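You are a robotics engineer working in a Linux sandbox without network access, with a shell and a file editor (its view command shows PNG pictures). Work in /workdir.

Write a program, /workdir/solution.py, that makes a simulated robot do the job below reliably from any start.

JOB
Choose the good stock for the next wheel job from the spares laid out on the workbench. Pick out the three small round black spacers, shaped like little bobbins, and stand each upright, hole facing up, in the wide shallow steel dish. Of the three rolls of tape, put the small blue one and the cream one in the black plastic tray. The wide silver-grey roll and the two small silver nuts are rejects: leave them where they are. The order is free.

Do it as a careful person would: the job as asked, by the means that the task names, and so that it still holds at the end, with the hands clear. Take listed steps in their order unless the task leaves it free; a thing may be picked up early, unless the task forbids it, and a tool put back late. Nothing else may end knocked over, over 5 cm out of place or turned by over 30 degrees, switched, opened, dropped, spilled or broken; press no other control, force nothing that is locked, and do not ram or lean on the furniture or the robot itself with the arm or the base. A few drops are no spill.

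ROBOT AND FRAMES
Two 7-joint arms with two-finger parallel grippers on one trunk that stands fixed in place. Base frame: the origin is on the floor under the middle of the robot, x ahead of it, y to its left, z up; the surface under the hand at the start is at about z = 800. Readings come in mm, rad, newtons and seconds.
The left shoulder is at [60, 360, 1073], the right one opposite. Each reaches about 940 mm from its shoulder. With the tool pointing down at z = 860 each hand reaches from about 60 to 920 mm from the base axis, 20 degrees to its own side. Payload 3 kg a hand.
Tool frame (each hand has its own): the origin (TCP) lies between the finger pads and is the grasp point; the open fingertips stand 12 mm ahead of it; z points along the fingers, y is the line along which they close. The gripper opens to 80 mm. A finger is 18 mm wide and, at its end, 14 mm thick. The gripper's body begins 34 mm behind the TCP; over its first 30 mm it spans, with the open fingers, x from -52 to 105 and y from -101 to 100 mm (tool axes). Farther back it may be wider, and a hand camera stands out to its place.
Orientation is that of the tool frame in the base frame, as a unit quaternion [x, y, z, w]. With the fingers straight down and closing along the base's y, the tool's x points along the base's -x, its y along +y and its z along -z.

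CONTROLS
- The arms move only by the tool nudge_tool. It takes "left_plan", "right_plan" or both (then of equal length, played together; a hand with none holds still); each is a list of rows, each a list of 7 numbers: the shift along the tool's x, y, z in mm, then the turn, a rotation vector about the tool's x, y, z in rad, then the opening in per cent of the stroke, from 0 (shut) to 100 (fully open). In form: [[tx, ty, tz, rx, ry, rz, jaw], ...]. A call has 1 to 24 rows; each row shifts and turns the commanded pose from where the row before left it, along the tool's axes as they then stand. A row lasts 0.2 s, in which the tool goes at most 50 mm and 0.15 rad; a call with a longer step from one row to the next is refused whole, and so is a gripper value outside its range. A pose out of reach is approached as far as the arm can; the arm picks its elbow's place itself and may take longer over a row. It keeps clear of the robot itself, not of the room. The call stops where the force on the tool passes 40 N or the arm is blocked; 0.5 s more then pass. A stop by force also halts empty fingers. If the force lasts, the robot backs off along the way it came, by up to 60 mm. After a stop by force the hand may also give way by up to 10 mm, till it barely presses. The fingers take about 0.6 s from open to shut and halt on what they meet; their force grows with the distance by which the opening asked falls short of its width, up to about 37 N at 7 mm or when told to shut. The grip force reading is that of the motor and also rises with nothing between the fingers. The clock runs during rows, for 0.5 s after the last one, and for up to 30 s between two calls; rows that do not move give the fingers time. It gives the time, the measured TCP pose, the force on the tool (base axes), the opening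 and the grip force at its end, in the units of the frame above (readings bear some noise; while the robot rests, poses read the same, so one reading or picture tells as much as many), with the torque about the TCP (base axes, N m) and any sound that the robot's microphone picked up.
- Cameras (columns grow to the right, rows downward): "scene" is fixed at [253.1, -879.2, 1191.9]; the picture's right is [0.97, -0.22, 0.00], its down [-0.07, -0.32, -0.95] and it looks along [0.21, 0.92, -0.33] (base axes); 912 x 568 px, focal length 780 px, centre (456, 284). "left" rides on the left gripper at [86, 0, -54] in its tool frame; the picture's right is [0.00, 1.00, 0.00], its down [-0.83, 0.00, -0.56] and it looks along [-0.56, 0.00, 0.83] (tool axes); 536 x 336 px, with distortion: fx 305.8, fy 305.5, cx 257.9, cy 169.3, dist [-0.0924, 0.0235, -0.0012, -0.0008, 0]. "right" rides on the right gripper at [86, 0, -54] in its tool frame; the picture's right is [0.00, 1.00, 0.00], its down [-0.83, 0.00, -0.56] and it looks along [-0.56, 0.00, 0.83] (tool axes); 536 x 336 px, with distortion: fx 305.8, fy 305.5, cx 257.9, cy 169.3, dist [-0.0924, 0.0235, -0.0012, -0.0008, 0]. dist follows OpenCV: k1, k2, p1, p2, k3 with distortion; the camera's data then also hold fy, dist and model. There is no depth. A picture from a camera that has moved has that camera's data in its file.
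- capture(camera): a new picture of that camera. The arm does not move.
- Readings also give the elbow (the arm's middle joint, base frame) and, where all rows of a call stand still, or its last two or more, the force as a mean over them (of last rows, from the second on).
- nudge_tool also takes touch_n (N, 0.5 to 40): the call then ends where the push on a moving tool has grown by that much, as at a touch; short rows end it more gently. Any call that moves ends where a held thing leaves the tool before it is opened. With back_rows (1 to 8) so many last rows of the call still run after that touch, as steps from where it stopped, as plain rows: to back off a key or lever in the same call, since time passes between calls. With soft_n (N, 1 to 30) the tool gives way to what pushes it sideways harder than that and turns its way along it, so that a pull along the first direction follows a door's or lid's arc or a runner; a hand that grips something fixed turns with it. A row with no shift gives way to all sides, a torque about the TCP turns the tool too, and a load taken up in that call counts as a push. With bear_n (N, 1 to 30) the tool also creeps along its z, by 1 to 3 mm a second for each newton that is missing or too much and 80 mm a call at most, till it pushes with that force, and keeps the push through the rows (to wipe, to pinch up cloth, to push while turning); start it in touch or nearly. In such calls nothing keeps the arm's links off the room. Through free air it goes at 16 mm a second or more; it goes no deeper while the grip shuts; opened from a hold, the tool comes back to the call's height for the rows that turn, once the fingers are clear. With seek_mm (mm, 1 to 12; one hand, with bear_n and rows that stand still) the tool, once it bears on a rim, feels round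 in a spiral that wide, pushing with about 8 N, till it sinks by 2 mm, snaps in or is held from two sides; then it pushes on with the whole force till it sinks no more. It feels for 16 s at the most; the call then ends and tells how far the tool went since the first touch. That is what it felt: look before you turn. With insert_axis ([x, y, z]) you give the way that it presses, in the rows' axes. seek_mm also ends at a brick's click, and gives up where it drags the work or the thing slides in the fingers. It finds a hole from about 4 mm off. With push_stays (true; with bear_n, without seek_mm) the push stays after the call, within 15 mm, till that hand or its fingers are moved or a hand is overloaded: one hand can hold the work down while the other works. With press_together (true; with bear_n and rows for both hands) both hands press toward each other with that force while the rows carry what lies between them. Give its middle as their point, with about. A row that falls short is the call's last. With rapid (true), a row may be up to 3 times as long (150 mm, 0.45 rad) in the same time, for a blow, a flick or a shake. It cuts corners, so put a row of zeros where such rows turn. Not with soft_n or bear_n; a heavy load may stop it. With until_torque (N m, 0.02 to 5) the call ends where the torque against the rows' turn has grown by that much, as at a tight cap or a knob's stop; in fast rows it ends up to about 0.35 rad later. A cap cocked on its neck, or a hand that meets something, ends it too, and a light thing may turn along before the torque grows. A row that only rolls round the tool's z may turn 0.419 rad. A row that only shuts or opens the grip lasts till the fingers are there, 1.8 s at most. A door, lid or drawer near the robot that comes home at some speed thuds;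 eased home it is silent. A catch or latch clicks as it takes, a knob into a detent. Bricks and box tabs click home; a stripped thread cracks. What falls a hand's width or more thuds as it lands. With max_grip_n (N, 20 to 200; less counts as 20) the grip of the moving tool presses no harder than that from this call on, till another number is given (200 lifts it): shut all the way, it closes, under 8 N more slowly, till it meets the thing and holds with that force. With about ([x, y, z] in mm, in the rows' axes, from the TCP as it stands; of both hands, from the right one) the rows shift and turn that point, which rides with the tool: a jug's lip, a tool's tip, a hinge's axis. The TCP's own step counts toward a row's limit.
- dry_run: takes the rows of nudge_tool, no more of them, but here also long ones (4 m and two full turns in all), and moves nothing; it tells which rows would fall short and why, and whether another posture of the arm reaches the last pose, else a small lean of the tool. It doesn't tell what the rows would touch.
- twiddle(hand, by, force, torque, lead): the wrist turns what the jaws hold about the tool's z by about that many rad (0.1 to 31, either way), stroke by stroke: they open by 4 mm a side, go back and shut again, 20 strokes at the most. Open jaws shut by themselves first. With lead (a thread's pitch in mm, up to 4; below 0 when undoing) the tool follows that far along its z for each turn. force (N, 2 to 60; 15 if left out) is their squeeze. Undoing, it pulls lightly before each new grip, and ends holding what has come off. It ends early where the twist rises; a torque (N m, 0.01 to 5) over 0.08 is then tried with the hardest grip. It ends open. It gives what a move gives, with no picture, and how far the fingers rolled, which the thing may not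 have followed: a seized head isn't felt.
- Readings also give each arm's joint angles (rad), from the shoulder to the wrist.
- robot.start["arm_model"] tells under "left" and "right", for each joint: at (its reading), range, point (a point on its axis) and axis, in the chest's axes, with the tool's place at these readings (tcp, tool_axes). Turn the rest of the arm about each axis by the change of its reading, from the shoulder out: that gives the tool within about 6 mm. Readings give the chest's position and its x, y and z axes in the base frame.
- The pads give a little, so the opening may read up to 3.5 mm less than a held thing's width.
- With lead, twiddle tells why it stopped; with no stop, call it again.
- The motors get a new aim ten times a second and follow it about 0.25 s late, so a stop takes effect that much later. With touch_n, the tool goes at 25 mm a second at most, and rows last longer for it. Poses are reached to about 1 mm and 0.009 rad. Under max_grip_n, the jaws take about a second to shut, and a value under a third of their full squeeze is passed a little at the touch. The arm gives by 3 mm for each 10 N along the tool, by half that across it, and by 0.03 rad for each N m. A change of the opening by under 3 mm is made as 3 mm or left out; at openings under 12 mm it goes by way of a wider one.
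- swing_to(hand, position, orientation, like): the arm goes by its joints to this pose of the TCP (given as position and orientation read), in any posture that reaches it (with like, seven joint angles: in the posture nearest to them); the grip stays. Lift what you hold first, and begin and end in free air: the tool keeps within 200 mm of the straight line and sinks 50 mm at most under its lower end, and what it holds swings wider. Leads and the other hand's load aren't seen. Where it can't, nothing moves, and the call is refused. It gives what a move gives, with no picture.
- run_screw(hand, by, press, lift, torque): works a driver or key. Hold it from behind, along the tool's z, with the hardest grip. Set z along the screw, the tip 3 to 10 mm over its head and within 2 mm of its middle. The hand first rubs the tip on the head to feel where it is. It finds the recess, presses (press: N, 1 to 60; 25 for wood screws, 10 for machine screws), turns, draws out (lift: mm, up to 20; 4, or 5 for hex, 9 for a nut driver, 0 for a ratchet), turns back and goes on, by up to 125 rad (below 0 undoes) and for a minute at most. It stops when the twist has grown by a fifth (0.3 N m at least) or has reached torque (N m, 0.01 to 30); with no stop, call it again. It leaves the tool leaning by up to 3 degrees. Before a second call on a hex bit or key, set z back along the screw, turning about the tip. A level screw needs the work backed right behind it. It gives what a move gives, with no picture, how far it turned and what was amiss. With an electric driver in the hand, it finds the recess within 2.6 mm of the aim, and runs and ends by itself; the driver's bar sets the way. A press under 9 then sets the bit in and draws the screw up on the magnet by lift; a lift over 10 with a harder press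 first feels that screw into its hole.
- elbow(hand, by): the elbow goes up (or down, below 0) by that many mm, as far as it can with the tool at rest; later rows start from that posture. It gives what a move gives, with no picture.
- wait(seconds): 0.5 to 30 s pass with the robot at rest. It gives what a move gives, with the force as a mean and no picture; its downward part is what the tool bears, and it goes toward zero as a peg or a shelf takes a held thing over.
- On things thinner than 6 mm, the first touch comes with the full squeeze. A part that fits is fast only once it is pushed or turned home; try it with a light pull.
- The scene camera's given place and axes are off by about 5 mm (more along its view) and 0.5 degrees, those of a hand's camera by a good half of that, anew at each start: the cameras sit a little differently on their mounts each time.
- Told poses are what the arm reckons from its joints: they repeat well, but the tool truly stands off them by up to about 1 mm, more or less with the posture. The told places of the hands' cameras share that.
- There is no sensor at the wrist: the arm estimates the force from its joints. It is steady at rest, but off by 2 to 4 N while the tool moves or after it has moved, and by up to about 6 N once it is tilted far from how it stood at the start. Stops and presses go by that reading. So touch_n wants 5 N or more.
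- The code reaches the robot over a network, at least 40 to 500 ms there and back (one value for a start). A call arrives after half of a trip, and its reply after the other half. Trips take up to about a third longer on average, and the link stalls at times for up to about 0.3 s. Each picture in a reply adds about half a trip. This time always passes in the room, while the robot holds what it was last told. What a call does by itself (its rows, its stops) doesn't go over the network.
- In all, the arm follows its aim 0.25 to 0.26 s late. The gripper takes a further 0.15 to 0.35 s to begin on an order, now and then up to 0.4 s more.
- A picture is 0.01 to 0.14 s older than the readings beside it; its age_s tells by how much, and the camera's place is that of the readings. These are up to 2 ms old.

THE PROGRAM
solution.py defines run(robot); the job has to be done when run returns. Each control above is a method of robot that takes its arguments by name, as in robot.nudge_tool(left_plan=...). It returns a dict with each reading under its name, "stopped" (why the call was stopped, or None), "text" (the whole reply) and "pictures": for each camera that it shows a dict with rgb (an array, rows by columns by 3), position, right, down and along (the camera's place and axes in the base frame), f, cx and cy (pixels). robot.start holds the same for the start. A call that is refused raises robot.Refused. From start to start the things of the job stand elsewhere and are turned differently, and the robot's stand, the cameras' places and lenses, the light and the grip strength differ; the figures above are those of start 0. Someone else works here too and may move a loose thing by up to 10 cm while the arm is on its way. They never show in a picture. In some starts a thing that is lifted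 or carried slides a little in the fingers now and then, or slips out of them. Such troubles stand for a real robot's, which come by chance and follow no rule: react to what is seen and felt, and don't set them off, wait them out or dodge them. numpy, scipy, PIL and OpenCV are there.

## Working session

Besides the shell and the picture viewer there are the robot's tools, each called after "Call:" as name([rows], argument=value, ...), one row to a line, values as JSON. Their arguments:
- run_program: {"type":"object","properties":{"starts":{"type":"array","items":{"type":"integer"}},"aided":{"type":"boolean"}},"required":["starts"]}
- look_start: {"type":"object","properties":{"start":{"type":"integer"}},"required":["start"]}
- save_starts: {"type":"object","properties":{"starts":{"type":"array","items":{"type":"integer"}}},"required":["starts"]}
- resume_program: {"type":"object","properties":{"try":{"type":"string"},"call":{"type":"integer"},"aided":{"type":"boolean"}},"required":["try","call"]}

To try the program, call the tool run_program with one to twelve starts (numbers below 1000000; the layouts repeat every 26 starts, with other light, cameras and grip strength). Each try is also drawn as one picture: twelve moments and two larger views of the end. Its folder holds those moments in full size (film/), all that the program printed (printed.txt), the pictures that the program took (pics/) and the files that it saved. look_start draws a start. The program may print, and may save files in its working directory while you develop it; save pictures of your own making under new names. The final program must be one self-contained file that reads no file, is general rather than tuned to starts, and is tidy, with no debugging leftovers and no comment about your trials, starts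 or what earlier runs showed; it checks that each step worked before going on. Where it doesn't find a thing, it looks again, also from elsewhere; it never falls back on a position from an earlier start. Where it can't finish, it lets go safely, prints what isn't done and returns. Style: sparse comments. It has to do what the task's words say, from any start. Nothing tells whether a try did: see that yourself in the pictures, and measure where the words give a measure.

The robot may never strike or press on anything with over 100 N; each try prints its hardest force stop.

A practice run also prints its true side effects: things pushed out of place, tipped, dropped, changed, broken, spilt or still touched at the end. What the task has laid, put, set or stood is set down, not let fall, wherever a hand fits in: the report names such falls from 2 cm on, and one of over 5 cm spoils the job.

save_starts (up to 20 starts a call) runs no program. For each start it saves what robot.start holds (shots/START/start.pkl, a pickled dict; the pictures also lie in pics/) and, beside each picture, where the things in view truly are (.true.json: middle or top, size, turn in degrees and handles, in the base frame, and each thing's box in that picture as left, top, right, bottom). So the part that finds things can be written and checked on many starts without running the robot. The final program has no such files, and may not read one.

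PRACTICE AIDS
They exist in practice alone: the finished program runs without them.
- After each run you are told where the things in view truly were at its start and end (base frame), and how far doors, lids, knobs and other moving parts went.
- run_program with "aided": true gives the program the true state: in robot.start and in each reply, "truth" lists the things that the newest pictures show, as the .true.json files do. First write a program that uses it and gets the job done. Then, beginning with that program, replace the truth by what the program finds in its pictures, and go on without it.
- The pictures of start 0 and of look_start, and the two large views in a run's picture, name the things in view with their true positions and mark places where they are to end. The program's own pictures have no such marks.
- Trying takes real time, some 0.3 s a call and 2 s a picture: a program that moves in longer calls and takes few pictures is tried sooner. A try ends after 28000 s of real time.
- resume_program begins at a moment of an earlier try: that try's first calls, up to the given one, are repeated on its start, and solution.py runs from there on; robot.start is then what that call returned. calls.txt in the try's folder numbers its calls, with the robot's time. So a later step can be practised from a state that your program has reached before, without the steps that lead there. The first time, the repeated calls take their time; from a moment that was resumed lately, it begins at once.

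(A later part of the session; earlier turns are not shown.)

View /tmp/m0.png

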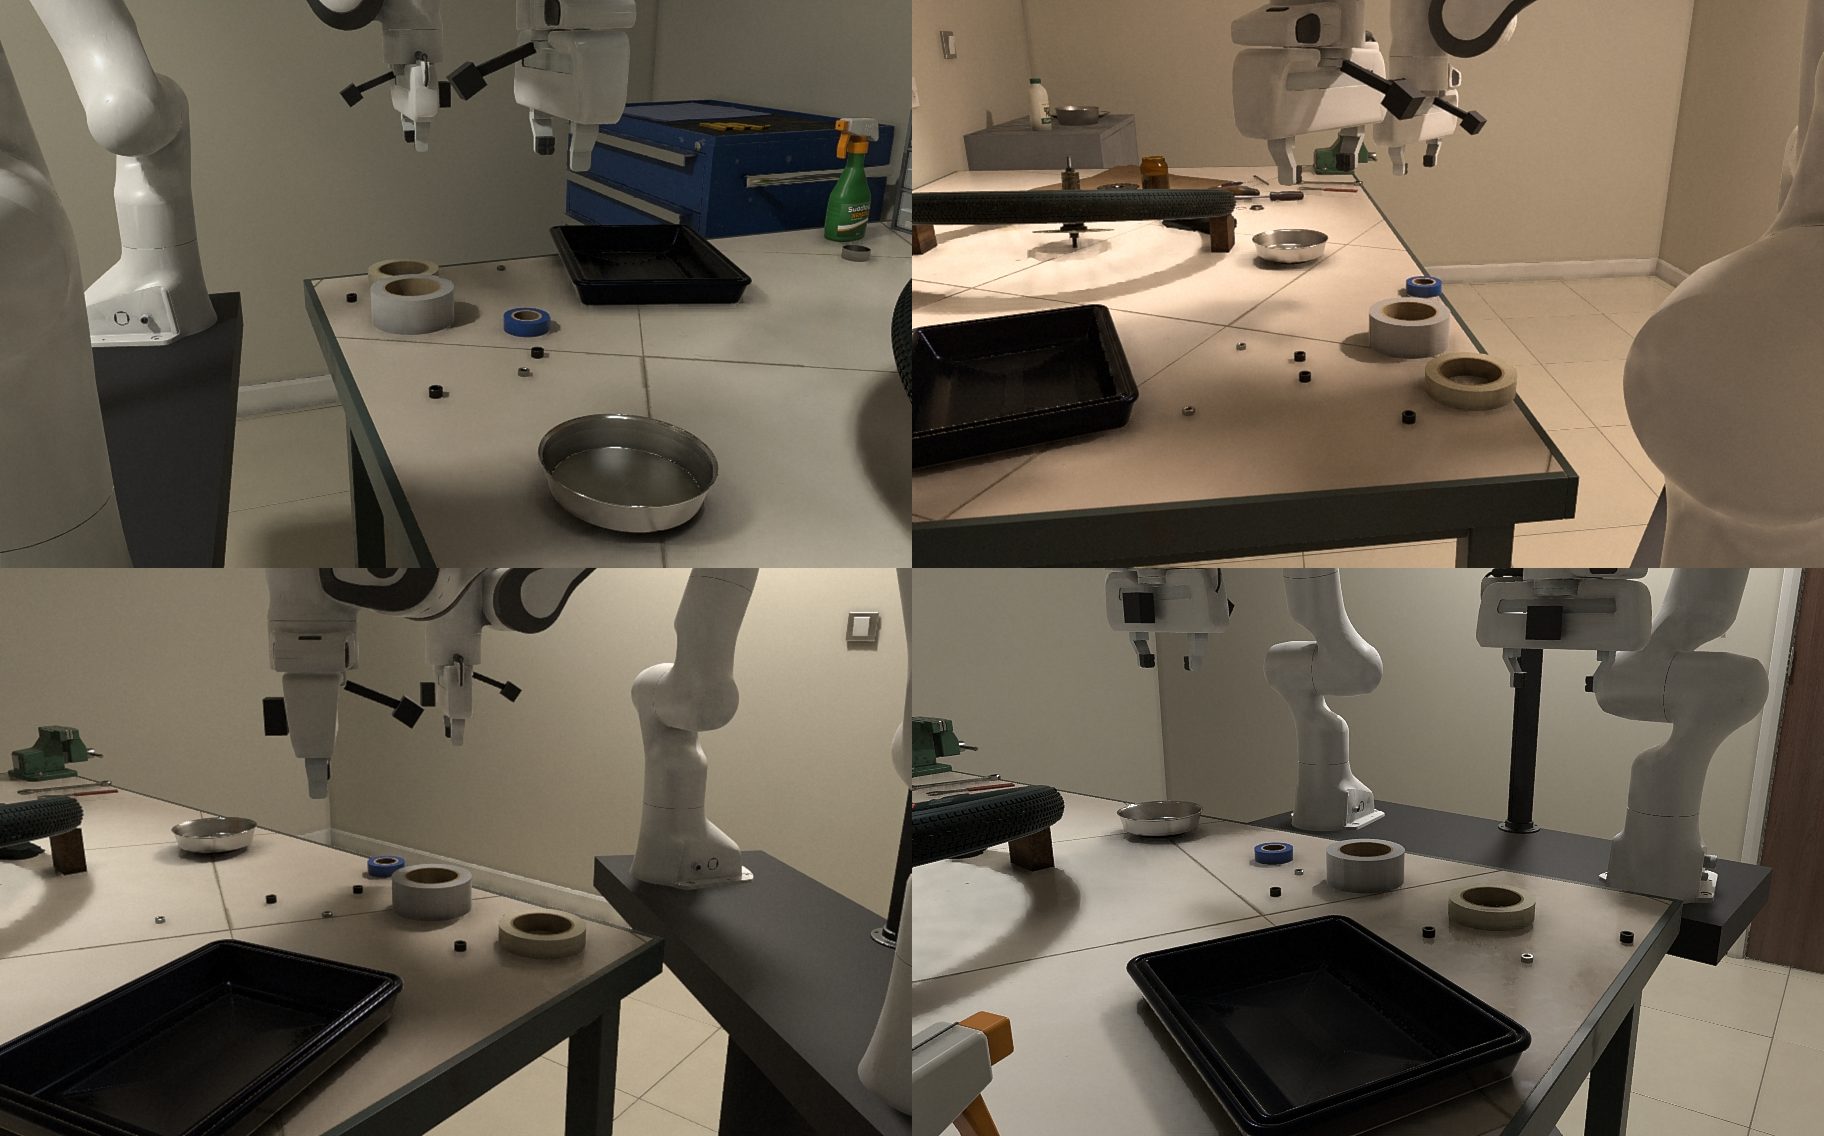

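View /tmp/m1.png

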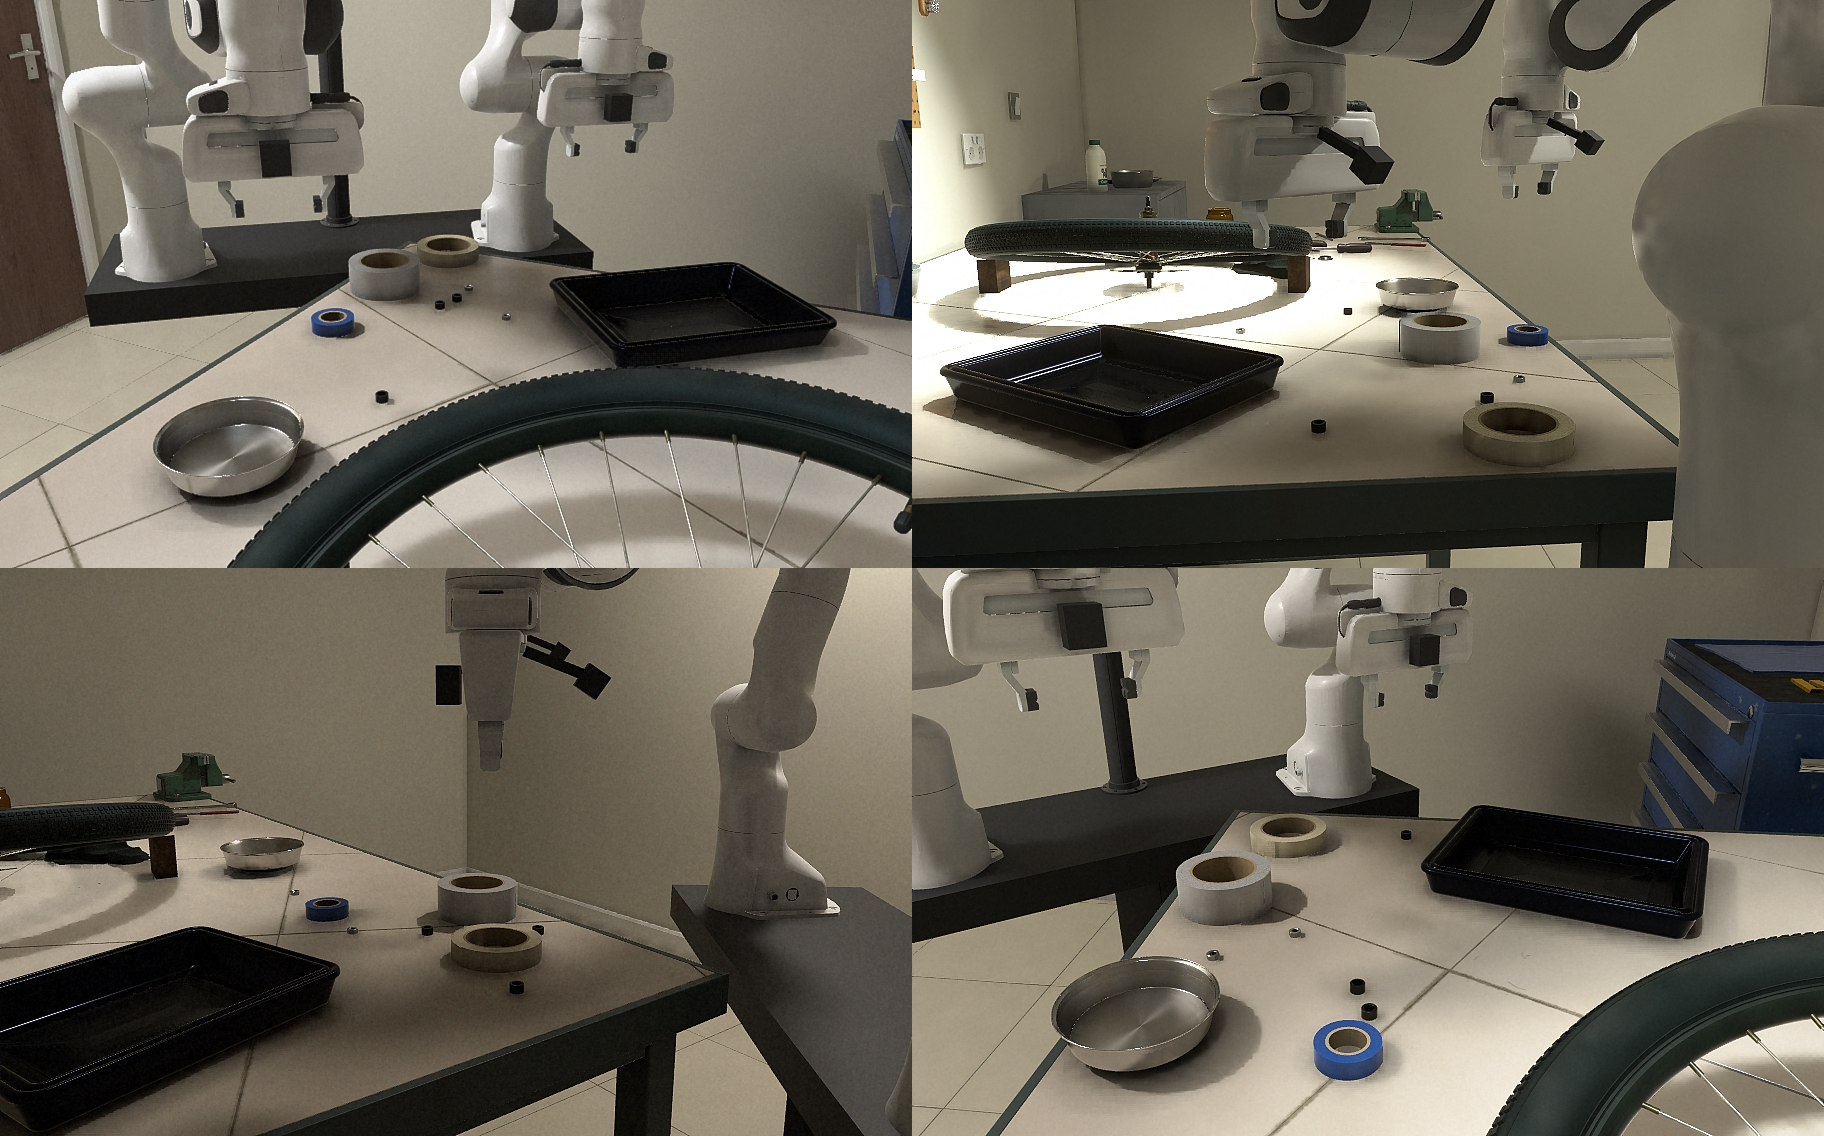

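View /tmp/m2.png

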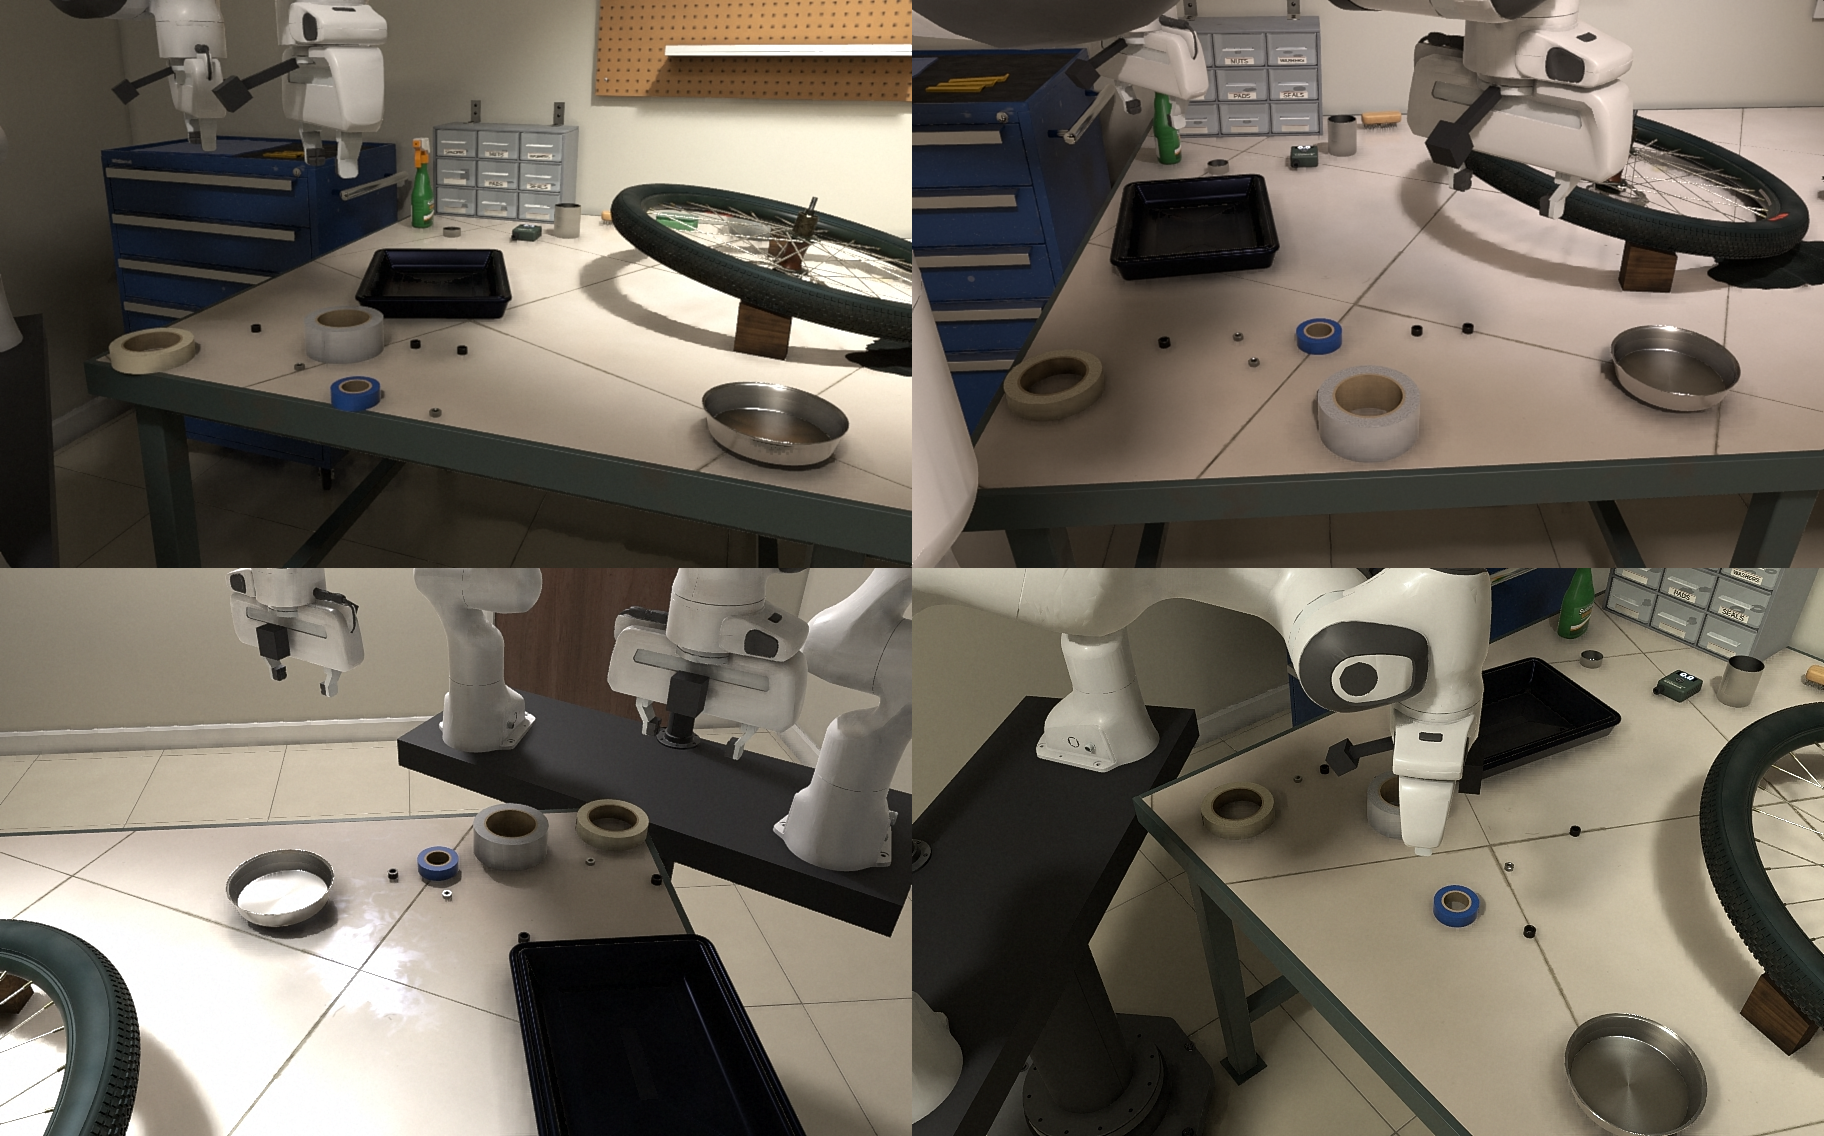

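```bash
cd /workdir; python3 -c "
from PIL import Image
for n,ss in enumerate([(0,1,2,3,4,5),(6,7,8,9,10,11)]):
    W=Image.new('RGB',(536*4,336*3))
    for i,s in enumerate(ss):
        for j,c in enumerate(('right','left')):
            W.paste(Image.open(f'shots/{s}/pics/000_{c}.png'),(((i%2)*2+j)*536,(i//2)*336))
    W.save(f'/tmp/h{n}.png')
"
```

```text
(no output)
```

View /tmp/h0.png

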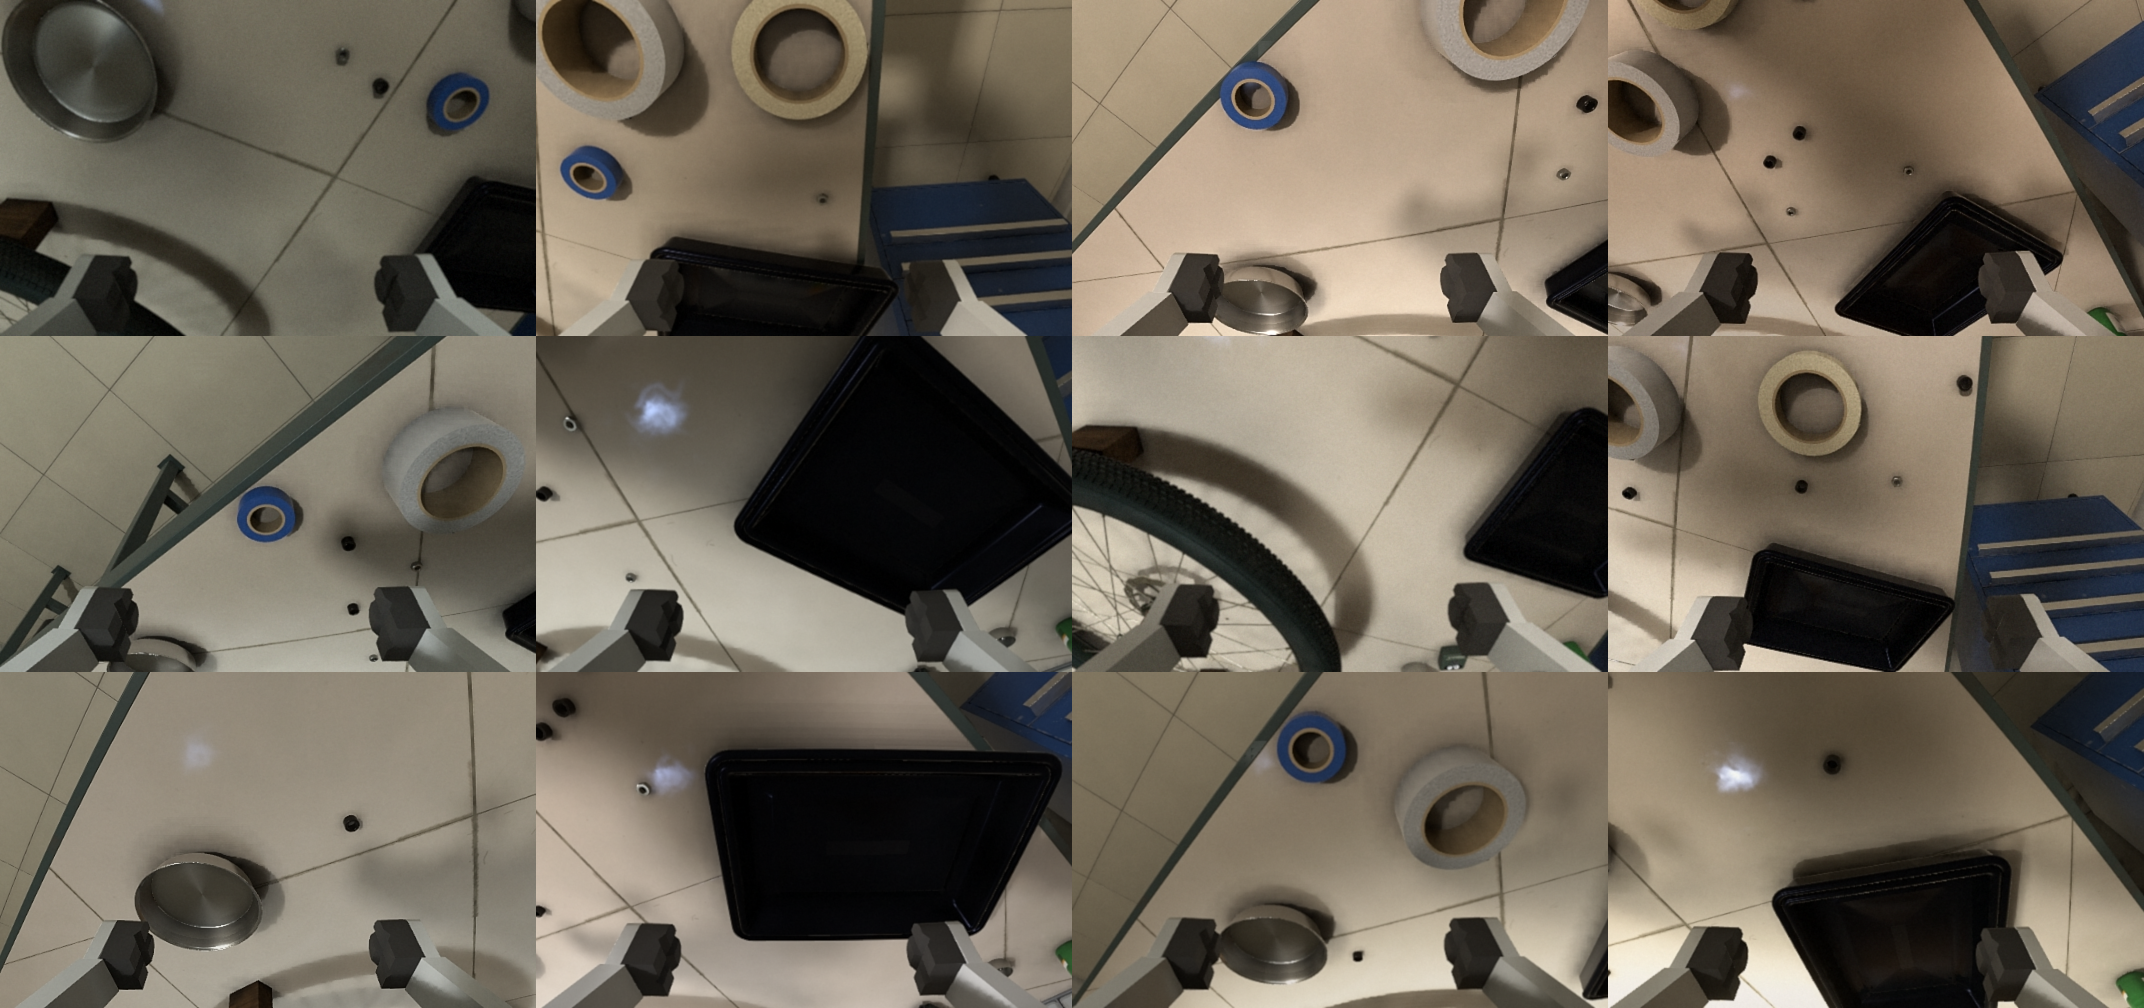

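View /tmp/h1.png

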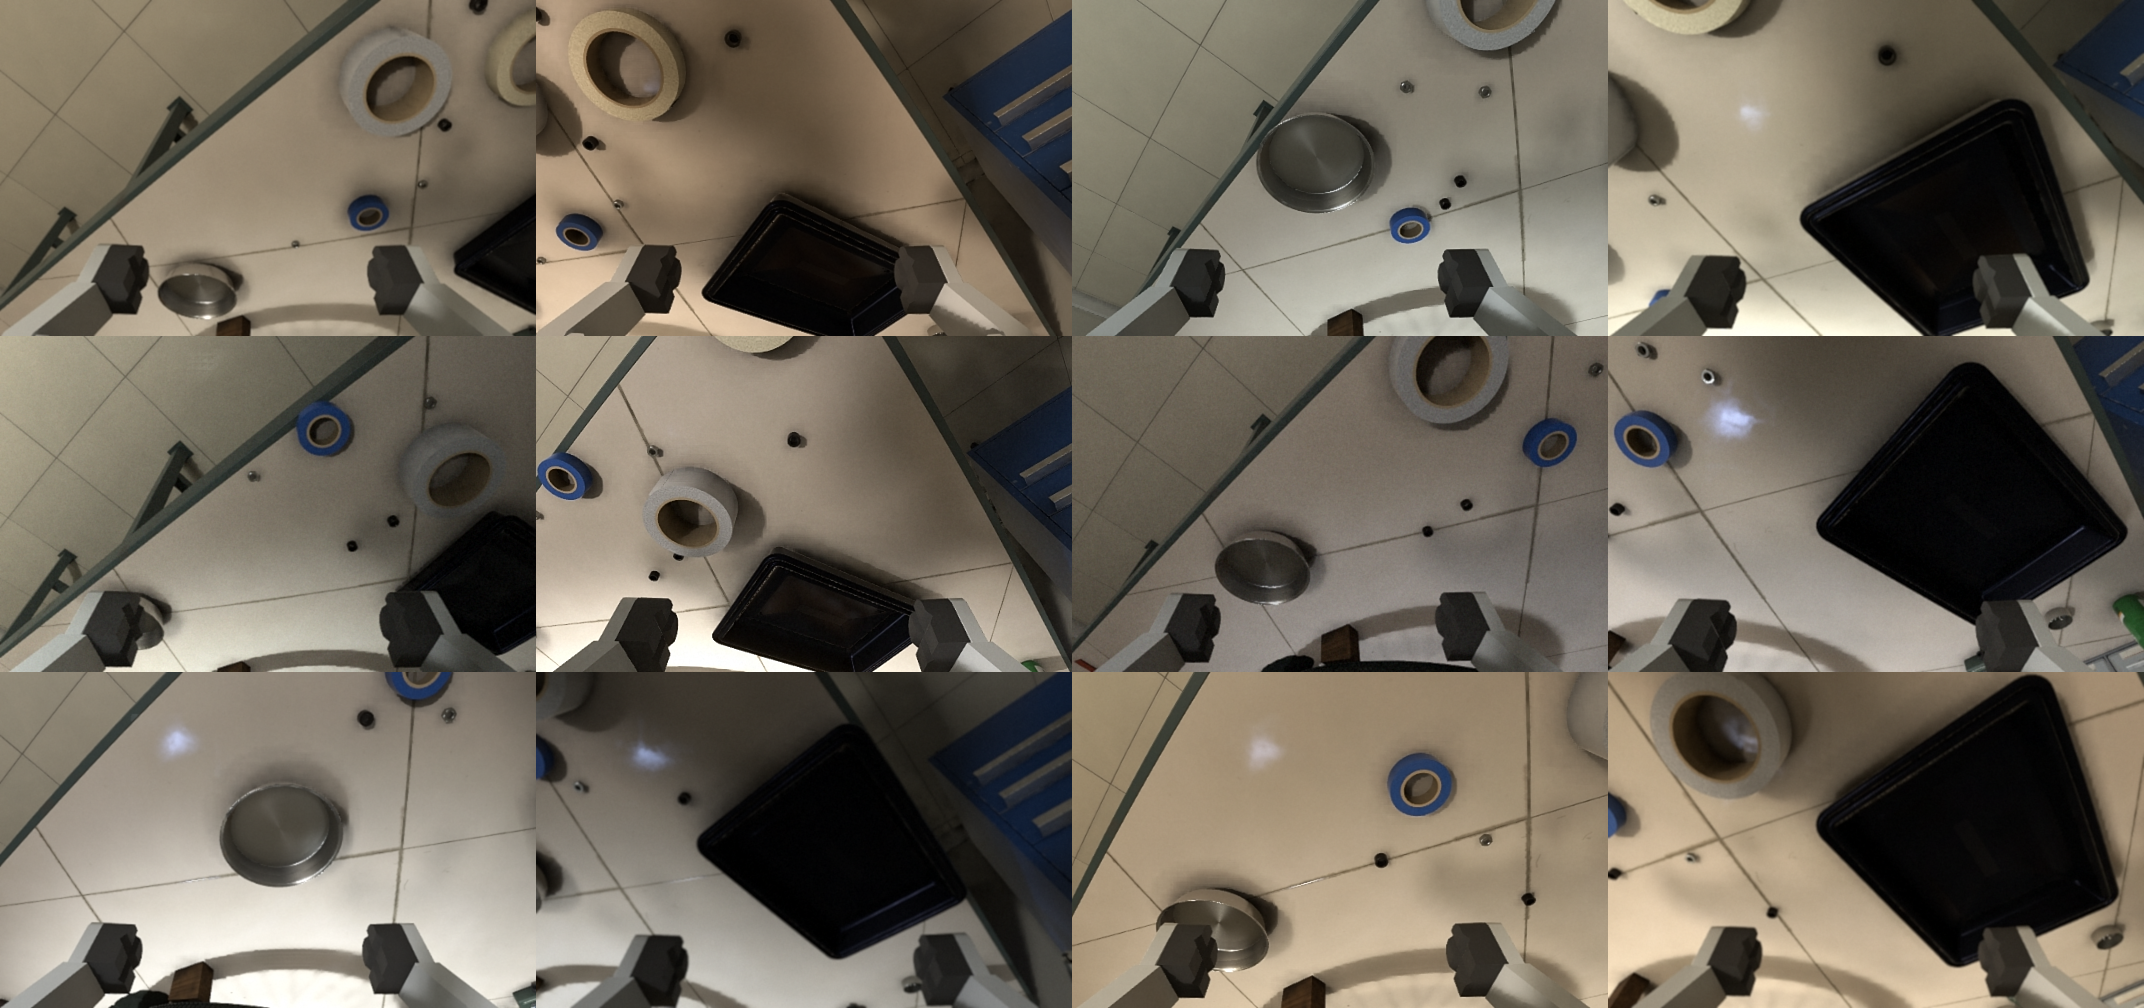

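```bash
mkdir -p /workdir/dev; cd /workdir; cat > dev/base.py <<'E'
import numpy as np, pickle, time
from scipy.spatial.transform import Rotation as Rot
def pose_R(yaw, tilt=0.0):
    # tool x along the horizontal direction yaw; tilt>0 swings the fingers toward it
    x=np.array([np.cos(yaw),np.sin(yaw),0]); z=np.array([0,0,-1.0]); y=np.cross(z,x)
    return np.column_stack([x*np.cos(tilt)-z*np.sin(tilt), y, z*np.cos(tilt)+x*np.sin(tilt)])
class B:
    def __init__(s,robot):
        s.r=robot; s.last=robot.start; s.jaw={'left':100,'right':100}; s.log=[]
    def pose(s,h):
        return np.array(s.last[h+'_position'],float), Rot.from_quat(s.last[h+'_orientation']).as_matrix()
    def rows(s,h,p,R,step=45,ang=0.14,frm=None):
        p0,R0=frm or s.pose(h)
        rv=Rot.from_matrix(R0.T@R).as_rotvec()
        n=int(max(1,np.ceil(np.linalg.norm(p-p0)/step),np.ceil(np.linalg.norm(rv)/ang)))
        out=[];Rc=R0
        for i in range(n):
            out.append([*map(float,Rc.T@(p-p0)/n),*map(float,rv/n),s.jaw[h]])
            Rc=Rc@Rot.from_rotvec(rv/n).as_matrix()
        return out
    def go(s,h,p,R,step=45,ang=.14,**kw):
        p=np.array(p,float)
        rows=s.rows(h,p,R,step,ang)
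        for i in range(0,len(rows),24):
            t=time.time()
            s.last=s.r.nudge_tool(**{h+'_plan':rows[i:i+24]},**kw)
            if s.last['stopped']: print('STOP',s.last['stopped']); break
        q,Q=s.pose(h)
        print(h,'go',p.round(1),'err',(q-p).round(1),round(Rot.from_matrix(Q.T@R).magnitude(),3),'F',s.last[h+'_force'],'q',s.last[h+'_joint angles'],'clk',s.last['clock'],list(s.last.get('pictures',{})))
    def grip(s,h,j,n=1,**kw):
        s.jaw[h]=j
        s.last=s.r.nudge_tool(**{h+'_plan':[[0,0,0,0,0,0,j]]*n},**kw)
        print(h,'grip',j,s.last[h+'_opening'],s.last[h+'_gripper_force'],s.last['stopped'],s.last['clock'])
    def snap(s,c,tag=''):
        r=s.r.capture(camera=c)
        d=dict(r['pictures'][c]); d['cam']=c; d['tag']=tag; d['truth']=r.get('truth')
        for h in ('left','right'):
            d[h]=(s.last[h+'_position'],s.last[h+'_orientation'],s.last[h+'_opening'])
        s.log.append(d); return r
    def dump(s):
        pickle.dump(s.log,open('views.pkl','wb'))
E
cat dev/base.py > solution.py; cat >> solution.py <<'E'
def run(robot):
    b=B(robot)
    T=robot.start['truth']
    print(type(T), T if not isinstance(T,list) else T[0])
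    h='right'
    p,R=b.pose(h)
    r=robot.nudge_tool(right_plan=[[0,0,-10,0,0,0,100]]); b.last=r
    print(r.keys()); print(r['text'])
    for tilt in (0,10,20,30):
        for side in (1,-1):
            res=[]
            for d in range(780,920,10):
                R1=pose_R(np.pi,-np.radians(tilt)) if side<0 else pose_R(0.2,np.radians(tilt))
                rows=b.rows(h,np.array([600,-360,950.]),R1,1e4,10)+b.rows(h,np.array([60+d,-360,826.]),R1,1e4,10,frm=(np.array([600,-360,950.]),R1))
                r=robot.dry_run(right_plan=rows)
                if d in (780,910) and tilt==0: print(r)
                res.append((d,r['text'][:70]))
            print(tilt,side)
            for x in res: print('   ',x)
    r=b.snap('right'); print(r.keys(), r['text'])
    b.dump()
E
```

```text
(no output)
```

Call:
run_program(starts=[1], aided=true)

```text
start 1: the program ran to its end; ended at 48 s after 114 calls; force stops 0; side effects: none; picture: runs/002_start1/film.png
truly, at the start (base frame, mm): hub spacer middle [584.0, 90.0, 805.0], turned -29.0 degrees; dish top [937.0, -332.0, 814.0], turned -53.0 degrees; hub spacer middle [422.0, 110.0, 805.0], turned -143.0 degrees; hub spacer middle [627.0, 44.0, 805.0], turned 78.0 degrees; insulating tape middle [620.0, -297.0, 809.0], turned 133.0 degrees; tray top [868.0, 304.0, 804.0], turned -123.0 degrees; masking tape middle [398.0, -2.0, 812.0], turned -49.0 degrees; duct tape middle [533.0, -90.0, 824.0], turned 142.0 degrees; spare eight mm nut middle [644.0, 232.0, 803.0], turned 108.0 degrees; spare eight mm nut middle [718.0, 59.0, 803.0], turned -174.0 degrees; parts dish middle [937.0, -332.0, 821.0], turned -53.0 degrees
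truly, at the end (base frame, mm): hub spacer middle [584.0, 90.0, 805.0], turned -29.0 degrees; dish top [937.0, -332.0, 814.0], turned -53.0 degrees; hub spacer middle [422.0, 110.0, 805.0], turned -143.0 degrees; hub spacer middle [627.0, 44.0, 805.0], turned 78.0 degrees; insulating tape middle [620.0, -297.0, 809.0], turned 133.0 degrees; tray top [868.0, 304.0, 804.0], turned -123.0 degrees; masking tape middle [398.0, -2.0, 812.0], turned -49.0 degrees; duct tape middle [533.0, -90.0, 824.0], turned 142.0 degrees; spare eight mm nut middle [644.0, 232.0, 803.0], turned 108.0 degrees; spare eight mm nut middle [718.0, 59.0, 803.0], turned -174.0 degrees; parts dish middle [937.0, -332.0, 821.0], turned -53.0 degrees
each')
    (790, 'every row is in reach')
    (800, 'every row is in reach')
    (810, 'every row is in reach')
    (820, 'every row is in reach')
    (830, 'every row is in reach')
    (840, 'every row is in reach')
    (850, 'every row is in reach')
    (860, 'every row is in reach')
    (870, 'every row is in reach')
    (880, 'right hand would fall short: row 2 (row 2: the arm is stretched; short')
    (890, 'right hand would fall short: row 2 (row 2: the arm is stretched; short')
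    (900, 'right hand would fall short: row 2 (row 2: the arm is stretched; short')
    (910, 'right hand would fall short: row 2 (row 2: the arm is stretched; short')
30 1
    (780, 'right hand would fall short: row 2 (row 2: joint 7 at its end (1 is at')
    (790, 'right hand would fall short: row 2 (row 2: joint 7 at its end (1 is at')
    (800, 'right hand would fall short: row 2 (row 2: joint 7 at its end (1 is at')
    (810, 'right hand would fall short: row 2 (row 2: joint 7 at its end (1 is at')
    (820, 'right hand would fall short: row 2 (row 2: joint 7 at its end (1 is at')
    (830, 'right hand would fall short: row 2 (row 2: joint 7 at its end (1 is at')
    (840, 'right hand would fall short: row 2 (row 2: joint 7 at its end (1 is at')
    (850, 'right hand would fall short: row 2 (row 2: joint 7 at its end (1 is at')
    (860, 'right hand would fall short: row 2 (row 2: joint 7 at its end (1 is at')
    (870, 'right hand would fall short: row 2 (row 2: joint 7 at its end (1 is at')
    (880, 'right hand would fall short: row 2 (row 2: joint 7 at its end (1 is at')
    (890, 'right hand would fall short: row 2 (row 2: joint 7 at its end (1 is at')
    (900, 'right hand would fall short: row 2 (row 2: joint 7 at its end (1 is at')
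    (910, 'right hand would fall short: row 2 (row 2: joint 7 at its end (1 is at')
30 -1
    (780, 'every row is in reach')
    (790, 'every row is in reach')
    (800, 'every row is in reach')
    (810, 'every row is in reach')
    (820, 'every row is in reach')
    (830, 'every row is in reach')
    (840, 'every row is in reach')
    (850, 'every row is in reach')
    (860, 'every row is in reach')
    (870, 'every row is in reach')
    (880, 'every row is in reach')
    (890, 'every row is in reach')
    (900, 'right hand would fall short: row 2 (row 2: the arm is stretched; short')
    (910, 'right hand would fall short: row 2 (row 2: the arm is stretched; short')
dict_keys(['stopped', 'text', 'taken', 'truth', 'pictures']) taken
```

```bash
cd /workdir; ls -R runs | head -30; cut -c1-600 runs/002_start1/printed.txt | grep -v "^    (" ; grep -n -B1 -A1 "fall short" runs/002_start1/printed.txt | cut -c1-100 | awk 'NR<12'; python3 - <<'E'
import re
cur=None;last=None
for l in open('/workdir/runs/002_start1/printed.txt'):
    if re.match(r'^\d+ -?1$',l.strip()): print(cur,last);cur=l.strip();last=None
    elif 'every row' in l and l.startswith('    ('): last=l[5:8]
print(cur,last)
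E
head -5 runs/002_start1/calls.txt | cut -c1-300
```

```text
runs:
002_start1

runs/002_start1:
calls.txt
film
film.png
pics
printed.txt
solution.py
views.pkl

runs/002_start1/film:
00_0s.png
01_5s.png
02_10s.png
03_15s.png
04_20s.png
05_25s.png
06_25s.png
07_31s.png
08_36s.png
09_41s.png
10_46s.png
11_48s.png

runs/002_start1/pics:
000_left.json
000_left.png
000_right.json
<class 'list'> {'name': 'hub spacer', 'centre': [584.0, 90.0, 805.0], 'size': [16.0, 16.0, 10.0], 'yaw': -29.0, 'tilt': 0, 'foot_top_z': [800.0, 810.0]}
dict_keys(['stopped', 'text', 'clock', 'left_position', 'left_orientation', 'left_force', 'left_moment', 'left_opening', 'left_gripper_force', 'left_joint angles', 'left_elbow', 'right_position', 'right_orientation', 'right_force', 'right_moment', 'right_opening', 'right_gripper_force', 'right_joint angles', 'right_elbow', "right joints allow a turn about the tool's z of", 'chest position', 'chest axes', 'truth', 'pictures'])
clock: 0.9
left_position: [492.5, 176.6, 1092.9]
left_orientation: [0.001, 1.0, 0.0, 0.0]
left_force: [0.0, 0.1, -0.1]
left_moment: [0.09, -0.02, 0.03]
left_opening: 80.0
left_gripper_force: 0.0
left_joint angles: [0.262, -0.251, 0.131, 2.288, 0.037, 1.103, 0.37]
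left_elbow: [57.9, 349.9, 1399.0]
right_position: [603.1, -224.2, 1042.9]
right_orientation: [0.001, 1.0, 0.0, 0.0]
right_force: [0.8, 0.3, -1.2]
right_moment: [0.04, 0.12, -0.2]
right_opening: 80.0
right_gripper_force: 0.1
right_joint angles: [0.152, 0.065, 0.094, 2.065, -0.007, 1.014, 0.251]
right_elbow: [160.0, -337.0, 1383.0]
right joints allow a turn about the tool's z of: [1.745, -3.84]
chest position: [0.2, 0.0, 1072.9]
chest axes: [[1.0, 0.0, -0.0001], [0.0, 1.0, 0.0], [0.0001, 0.0, 1.0]]
{'stopped': None, 'text': 'right hand would fall short: row 2 (row 2: joint 2, 7 at its end (1 is at the shoulder); short by 267.0 mm and 0.052 rad; another posture of the arm reaches the last pose)', 'right hand would fall short': 'row 2 (row 2: joint 2, 7 at its end (1 is at the shoulder); short by 267.0 mm and 0.052 rad; another posture of the arm reaches the last pose)', 'truth': [{'name': 'hub spacer', 'centre': [584.0, 90.0, 805.0], 'size': [16.0, 16.0, 10.0], 'yaw': -29.0, 'tilt': 0, 'foot_top_z': [800.0, 810.0]}, {'name': 'dish', 'top': [937.0, -332.0, 814.0], 'size': [94.0, 94.0], 'ya
{'stopped': None, 'text': 'right hand would fall short: row 2 (row 2: joint 2, 7 at its end (1 is at the shoulder); short by 387.0 mm and 0.052 rad; no clear posture reaches the last pose from here)', 'right hand would fall short': 'row 2 (row 2: joint 2, 7 at its end (1 is at the shoulder); short by 387.0 mm and 0.052 rad; no clear posture reaches the last pose from here)', 'truth': [{'name': 'hub spacer', 'centre': [584.0, 90.0, 805.0], 'size': [16.0, 16.0, 10.0], 'yaw': -29.0, 'tilt': 0, 'foot_top_z': [800.0, 810.0]}, {'name': 'dish', 'top': [937.0, -332.0, 814.0], 'size': [94.0, 94.0], 'ya
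0 1
{'stopped': None, 'text': 'every row is in reach', 'every row is in reach': '', 'truth': [{'name': 'hub spacer', 'centre': [584.0, 90.0, 805.0], 'size': [16.0, 16.0, 10.0], 'yaw': -29.0, 'tilt': 0, 'foot_top_z': [800.0, 810.0]}, {'name': 'dish', 'top': [937.0, -332.0, 814.0], 'size': [94.0, 94.0], 'yaw': -53.0}, {'name': 'hub spacer', 'centre': [422.0, 110.0, 805.0], 'size': [16.0, 16.0, 10.0], 'yaw': -143.0, 'tilt': 0, 'foot_top_z': [800.0, 810.0]}, {'name': 'hub spacer', 'centre': [627.0, 44.0, 805.0], 'size': [16.0, 16.0, 10.0], 'yaw': 78.0, 'tilt': 0, 'foot_top_z': [800.0, 810.0]}, {'name'
{'stopped': None, 'text': 'right hand would fall short: row 2 (row 2: the arm is stretched; short by 109.0 mm and 0.0 rad; no clear posture reaches the last pose from here)', 'right hand would fall short': 'row 2 (row 2: the arm is stretched; short by 109.0 mm and 0.0 rad; no clear posture reaches the last pose from here)', 'truth': [{'name': 'hub spacer', 'centre': [584.0, 90.0, 805.0], 'size': [16.0, 16.0, 10.0], 'yaw': -29.0, 'tilt': 0, 'foot_top_z': [800.0, 810.0]}, {'name': 'dish', 'top': [937.0, -332.0, 814.0], 'size': [94.0, 94.0], 'yaw': -53.0}, {'name': 'hub spacer', 'centre': [422.0,
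0 -1
10 1
10 -1
20 1
20 -1
30 1
30 -1
dict_keys(['stopped', 'text', 'taken', 'truth', 'pictures']) taken
22-chest axes: [[1.0, 0.0, -0.0001], [0.0, 1.0, 0.0], [0.0001, 0.0, 1.0]]
23:{'stopped': None, 'text': 'right hand would fall short: row 2 (row 2: joint 2, 7 at its end (1 is
24:{'stopped': None, 'text': 'right hand would fall short: row 2 (row 2: joint 2, 7 at its end (1 is
25-0 1
26:    (780, 'right hand would fall short: row 2 (row 2: joint 2, 7 at its end (1 is')
27:    (790, 'right hand would fall short: row 2 (row 2: joint 2, 7 at its end (1 is')
28:    (800, 'right hand would fall short: row 2 (row 2: joint 2, 7 at its end (1 is')
29:    (810, 'right hand would fall short: row 2 (row 2: joint 2, 7 at its end (1 is')
30:    (820, 'right hand would fall short: row 2 (row 2: joint 2, 7 at its end (1 is')
31:    (830, 'right hand would fall short: row 2 (row 2: joint 2, 7 at its end (1 is')
32:    (840, 'right hand would fall short: row 2 (row 2: joint 2, 7 at its end (1 is')
None None
0 1 None
0 -1 800
10 1 None
10 -1 840
20 1 None
20 -1 870
30 1 None
30 -1 890
1 0.9 s nudge_tool
2 1.4 s dry_run
3 1.8 s dry_run
4 2.2 s dry_run
5 2.6 s dry_run
```

```bash
cd /workdir; cat dev/base.py > solution.py; cat >> solution.py <<'E'
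def run(robot):
    b=B(robot)
    T=robot.start['truth']
    g=lambda n:[np.array(t.get('centre',t.get('top'))) for t in T if t['name']==n]
    h='right'
    D=pose_R(np.pi)
    d=g('dish')[0]
    def touch(h,x,y,z0,R=D,dz=30):
        b.go(h,[x,y,z0],R)
        b.go(h,[x,y,z0-dz],R,step=2,touch_n=6)
        print('  touched',b.last[h+'_position'],b.last[h+'_force'])
        r=robot.wait(seconds=0.5); print('   wait',r[h+'_position'],r[h+'_force']); b.last=r
        b.go(h,[x,y,z0],R)
    b.go(h,[d[0]-40,d[1],950],D); b.snap(h,'dish')
    b.grip(h,0)
    for dx,dy in ((0,0),(25,0),(-35,0),(0,35),(42,0)):
        touch(h,d[0]+dx,d[1]+dy,838)
    b.go(h,[d[0],d[1],830],D); b.snap('scene','in dish'); b.snap(h,'in dish')
    b.go(h,[d[0],d[1],900],D)
    b.go(h,[450,-200,900],D)
    touch(h,420,-190,830)
    b.go(h,[420,-190,900],D)
    s=sorted(g('hub spacer'),key=lambda p:p[1])[0]
    b.grip(h,50)
    for z in (950,900,860,830):
        b.go(h,[s[0],s[1],z],D); b.snap(h,'spacer')
    b.go(h,[s[0],s[1],814],D,step=5); b.snap(h,'spacer')
    b.grip(h,0); b.snap(h,'held'); print(b.last['text'])
    b.go(h,[s[0],s[1],880],D); b.snap(h,'held'); b.snap('scene','held')
    b.go(h,[d[0],d[1],880],D); b.snap(h,'held')
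    b.go(h,[d[0],d[1],836],D); 
    b.go(h,[d[0],d[1],810],D,step=2,touch_n=5)
    b.grip(h,35); b.snap(h,'placed')
    b.go(h,[d[0],d[1],900],D);b.snap(h,'placed')
    b.go(h,[d[0]-40,d[1],980],D);r=b.snap(h,'placed')
    print([t for t in r['truth'] if 'spacer' in t['name']])
    h='left'; t=g('tray')[0]
    b.grip(h,0)
    b.go(h,[t[0]-40,t[1],900],D); touch(h,t[0]-40,t[1],830)
    b.go(h,[t[0]-40,t[1],950],D)
    b.dump()
E
```

```text
(no output)
```

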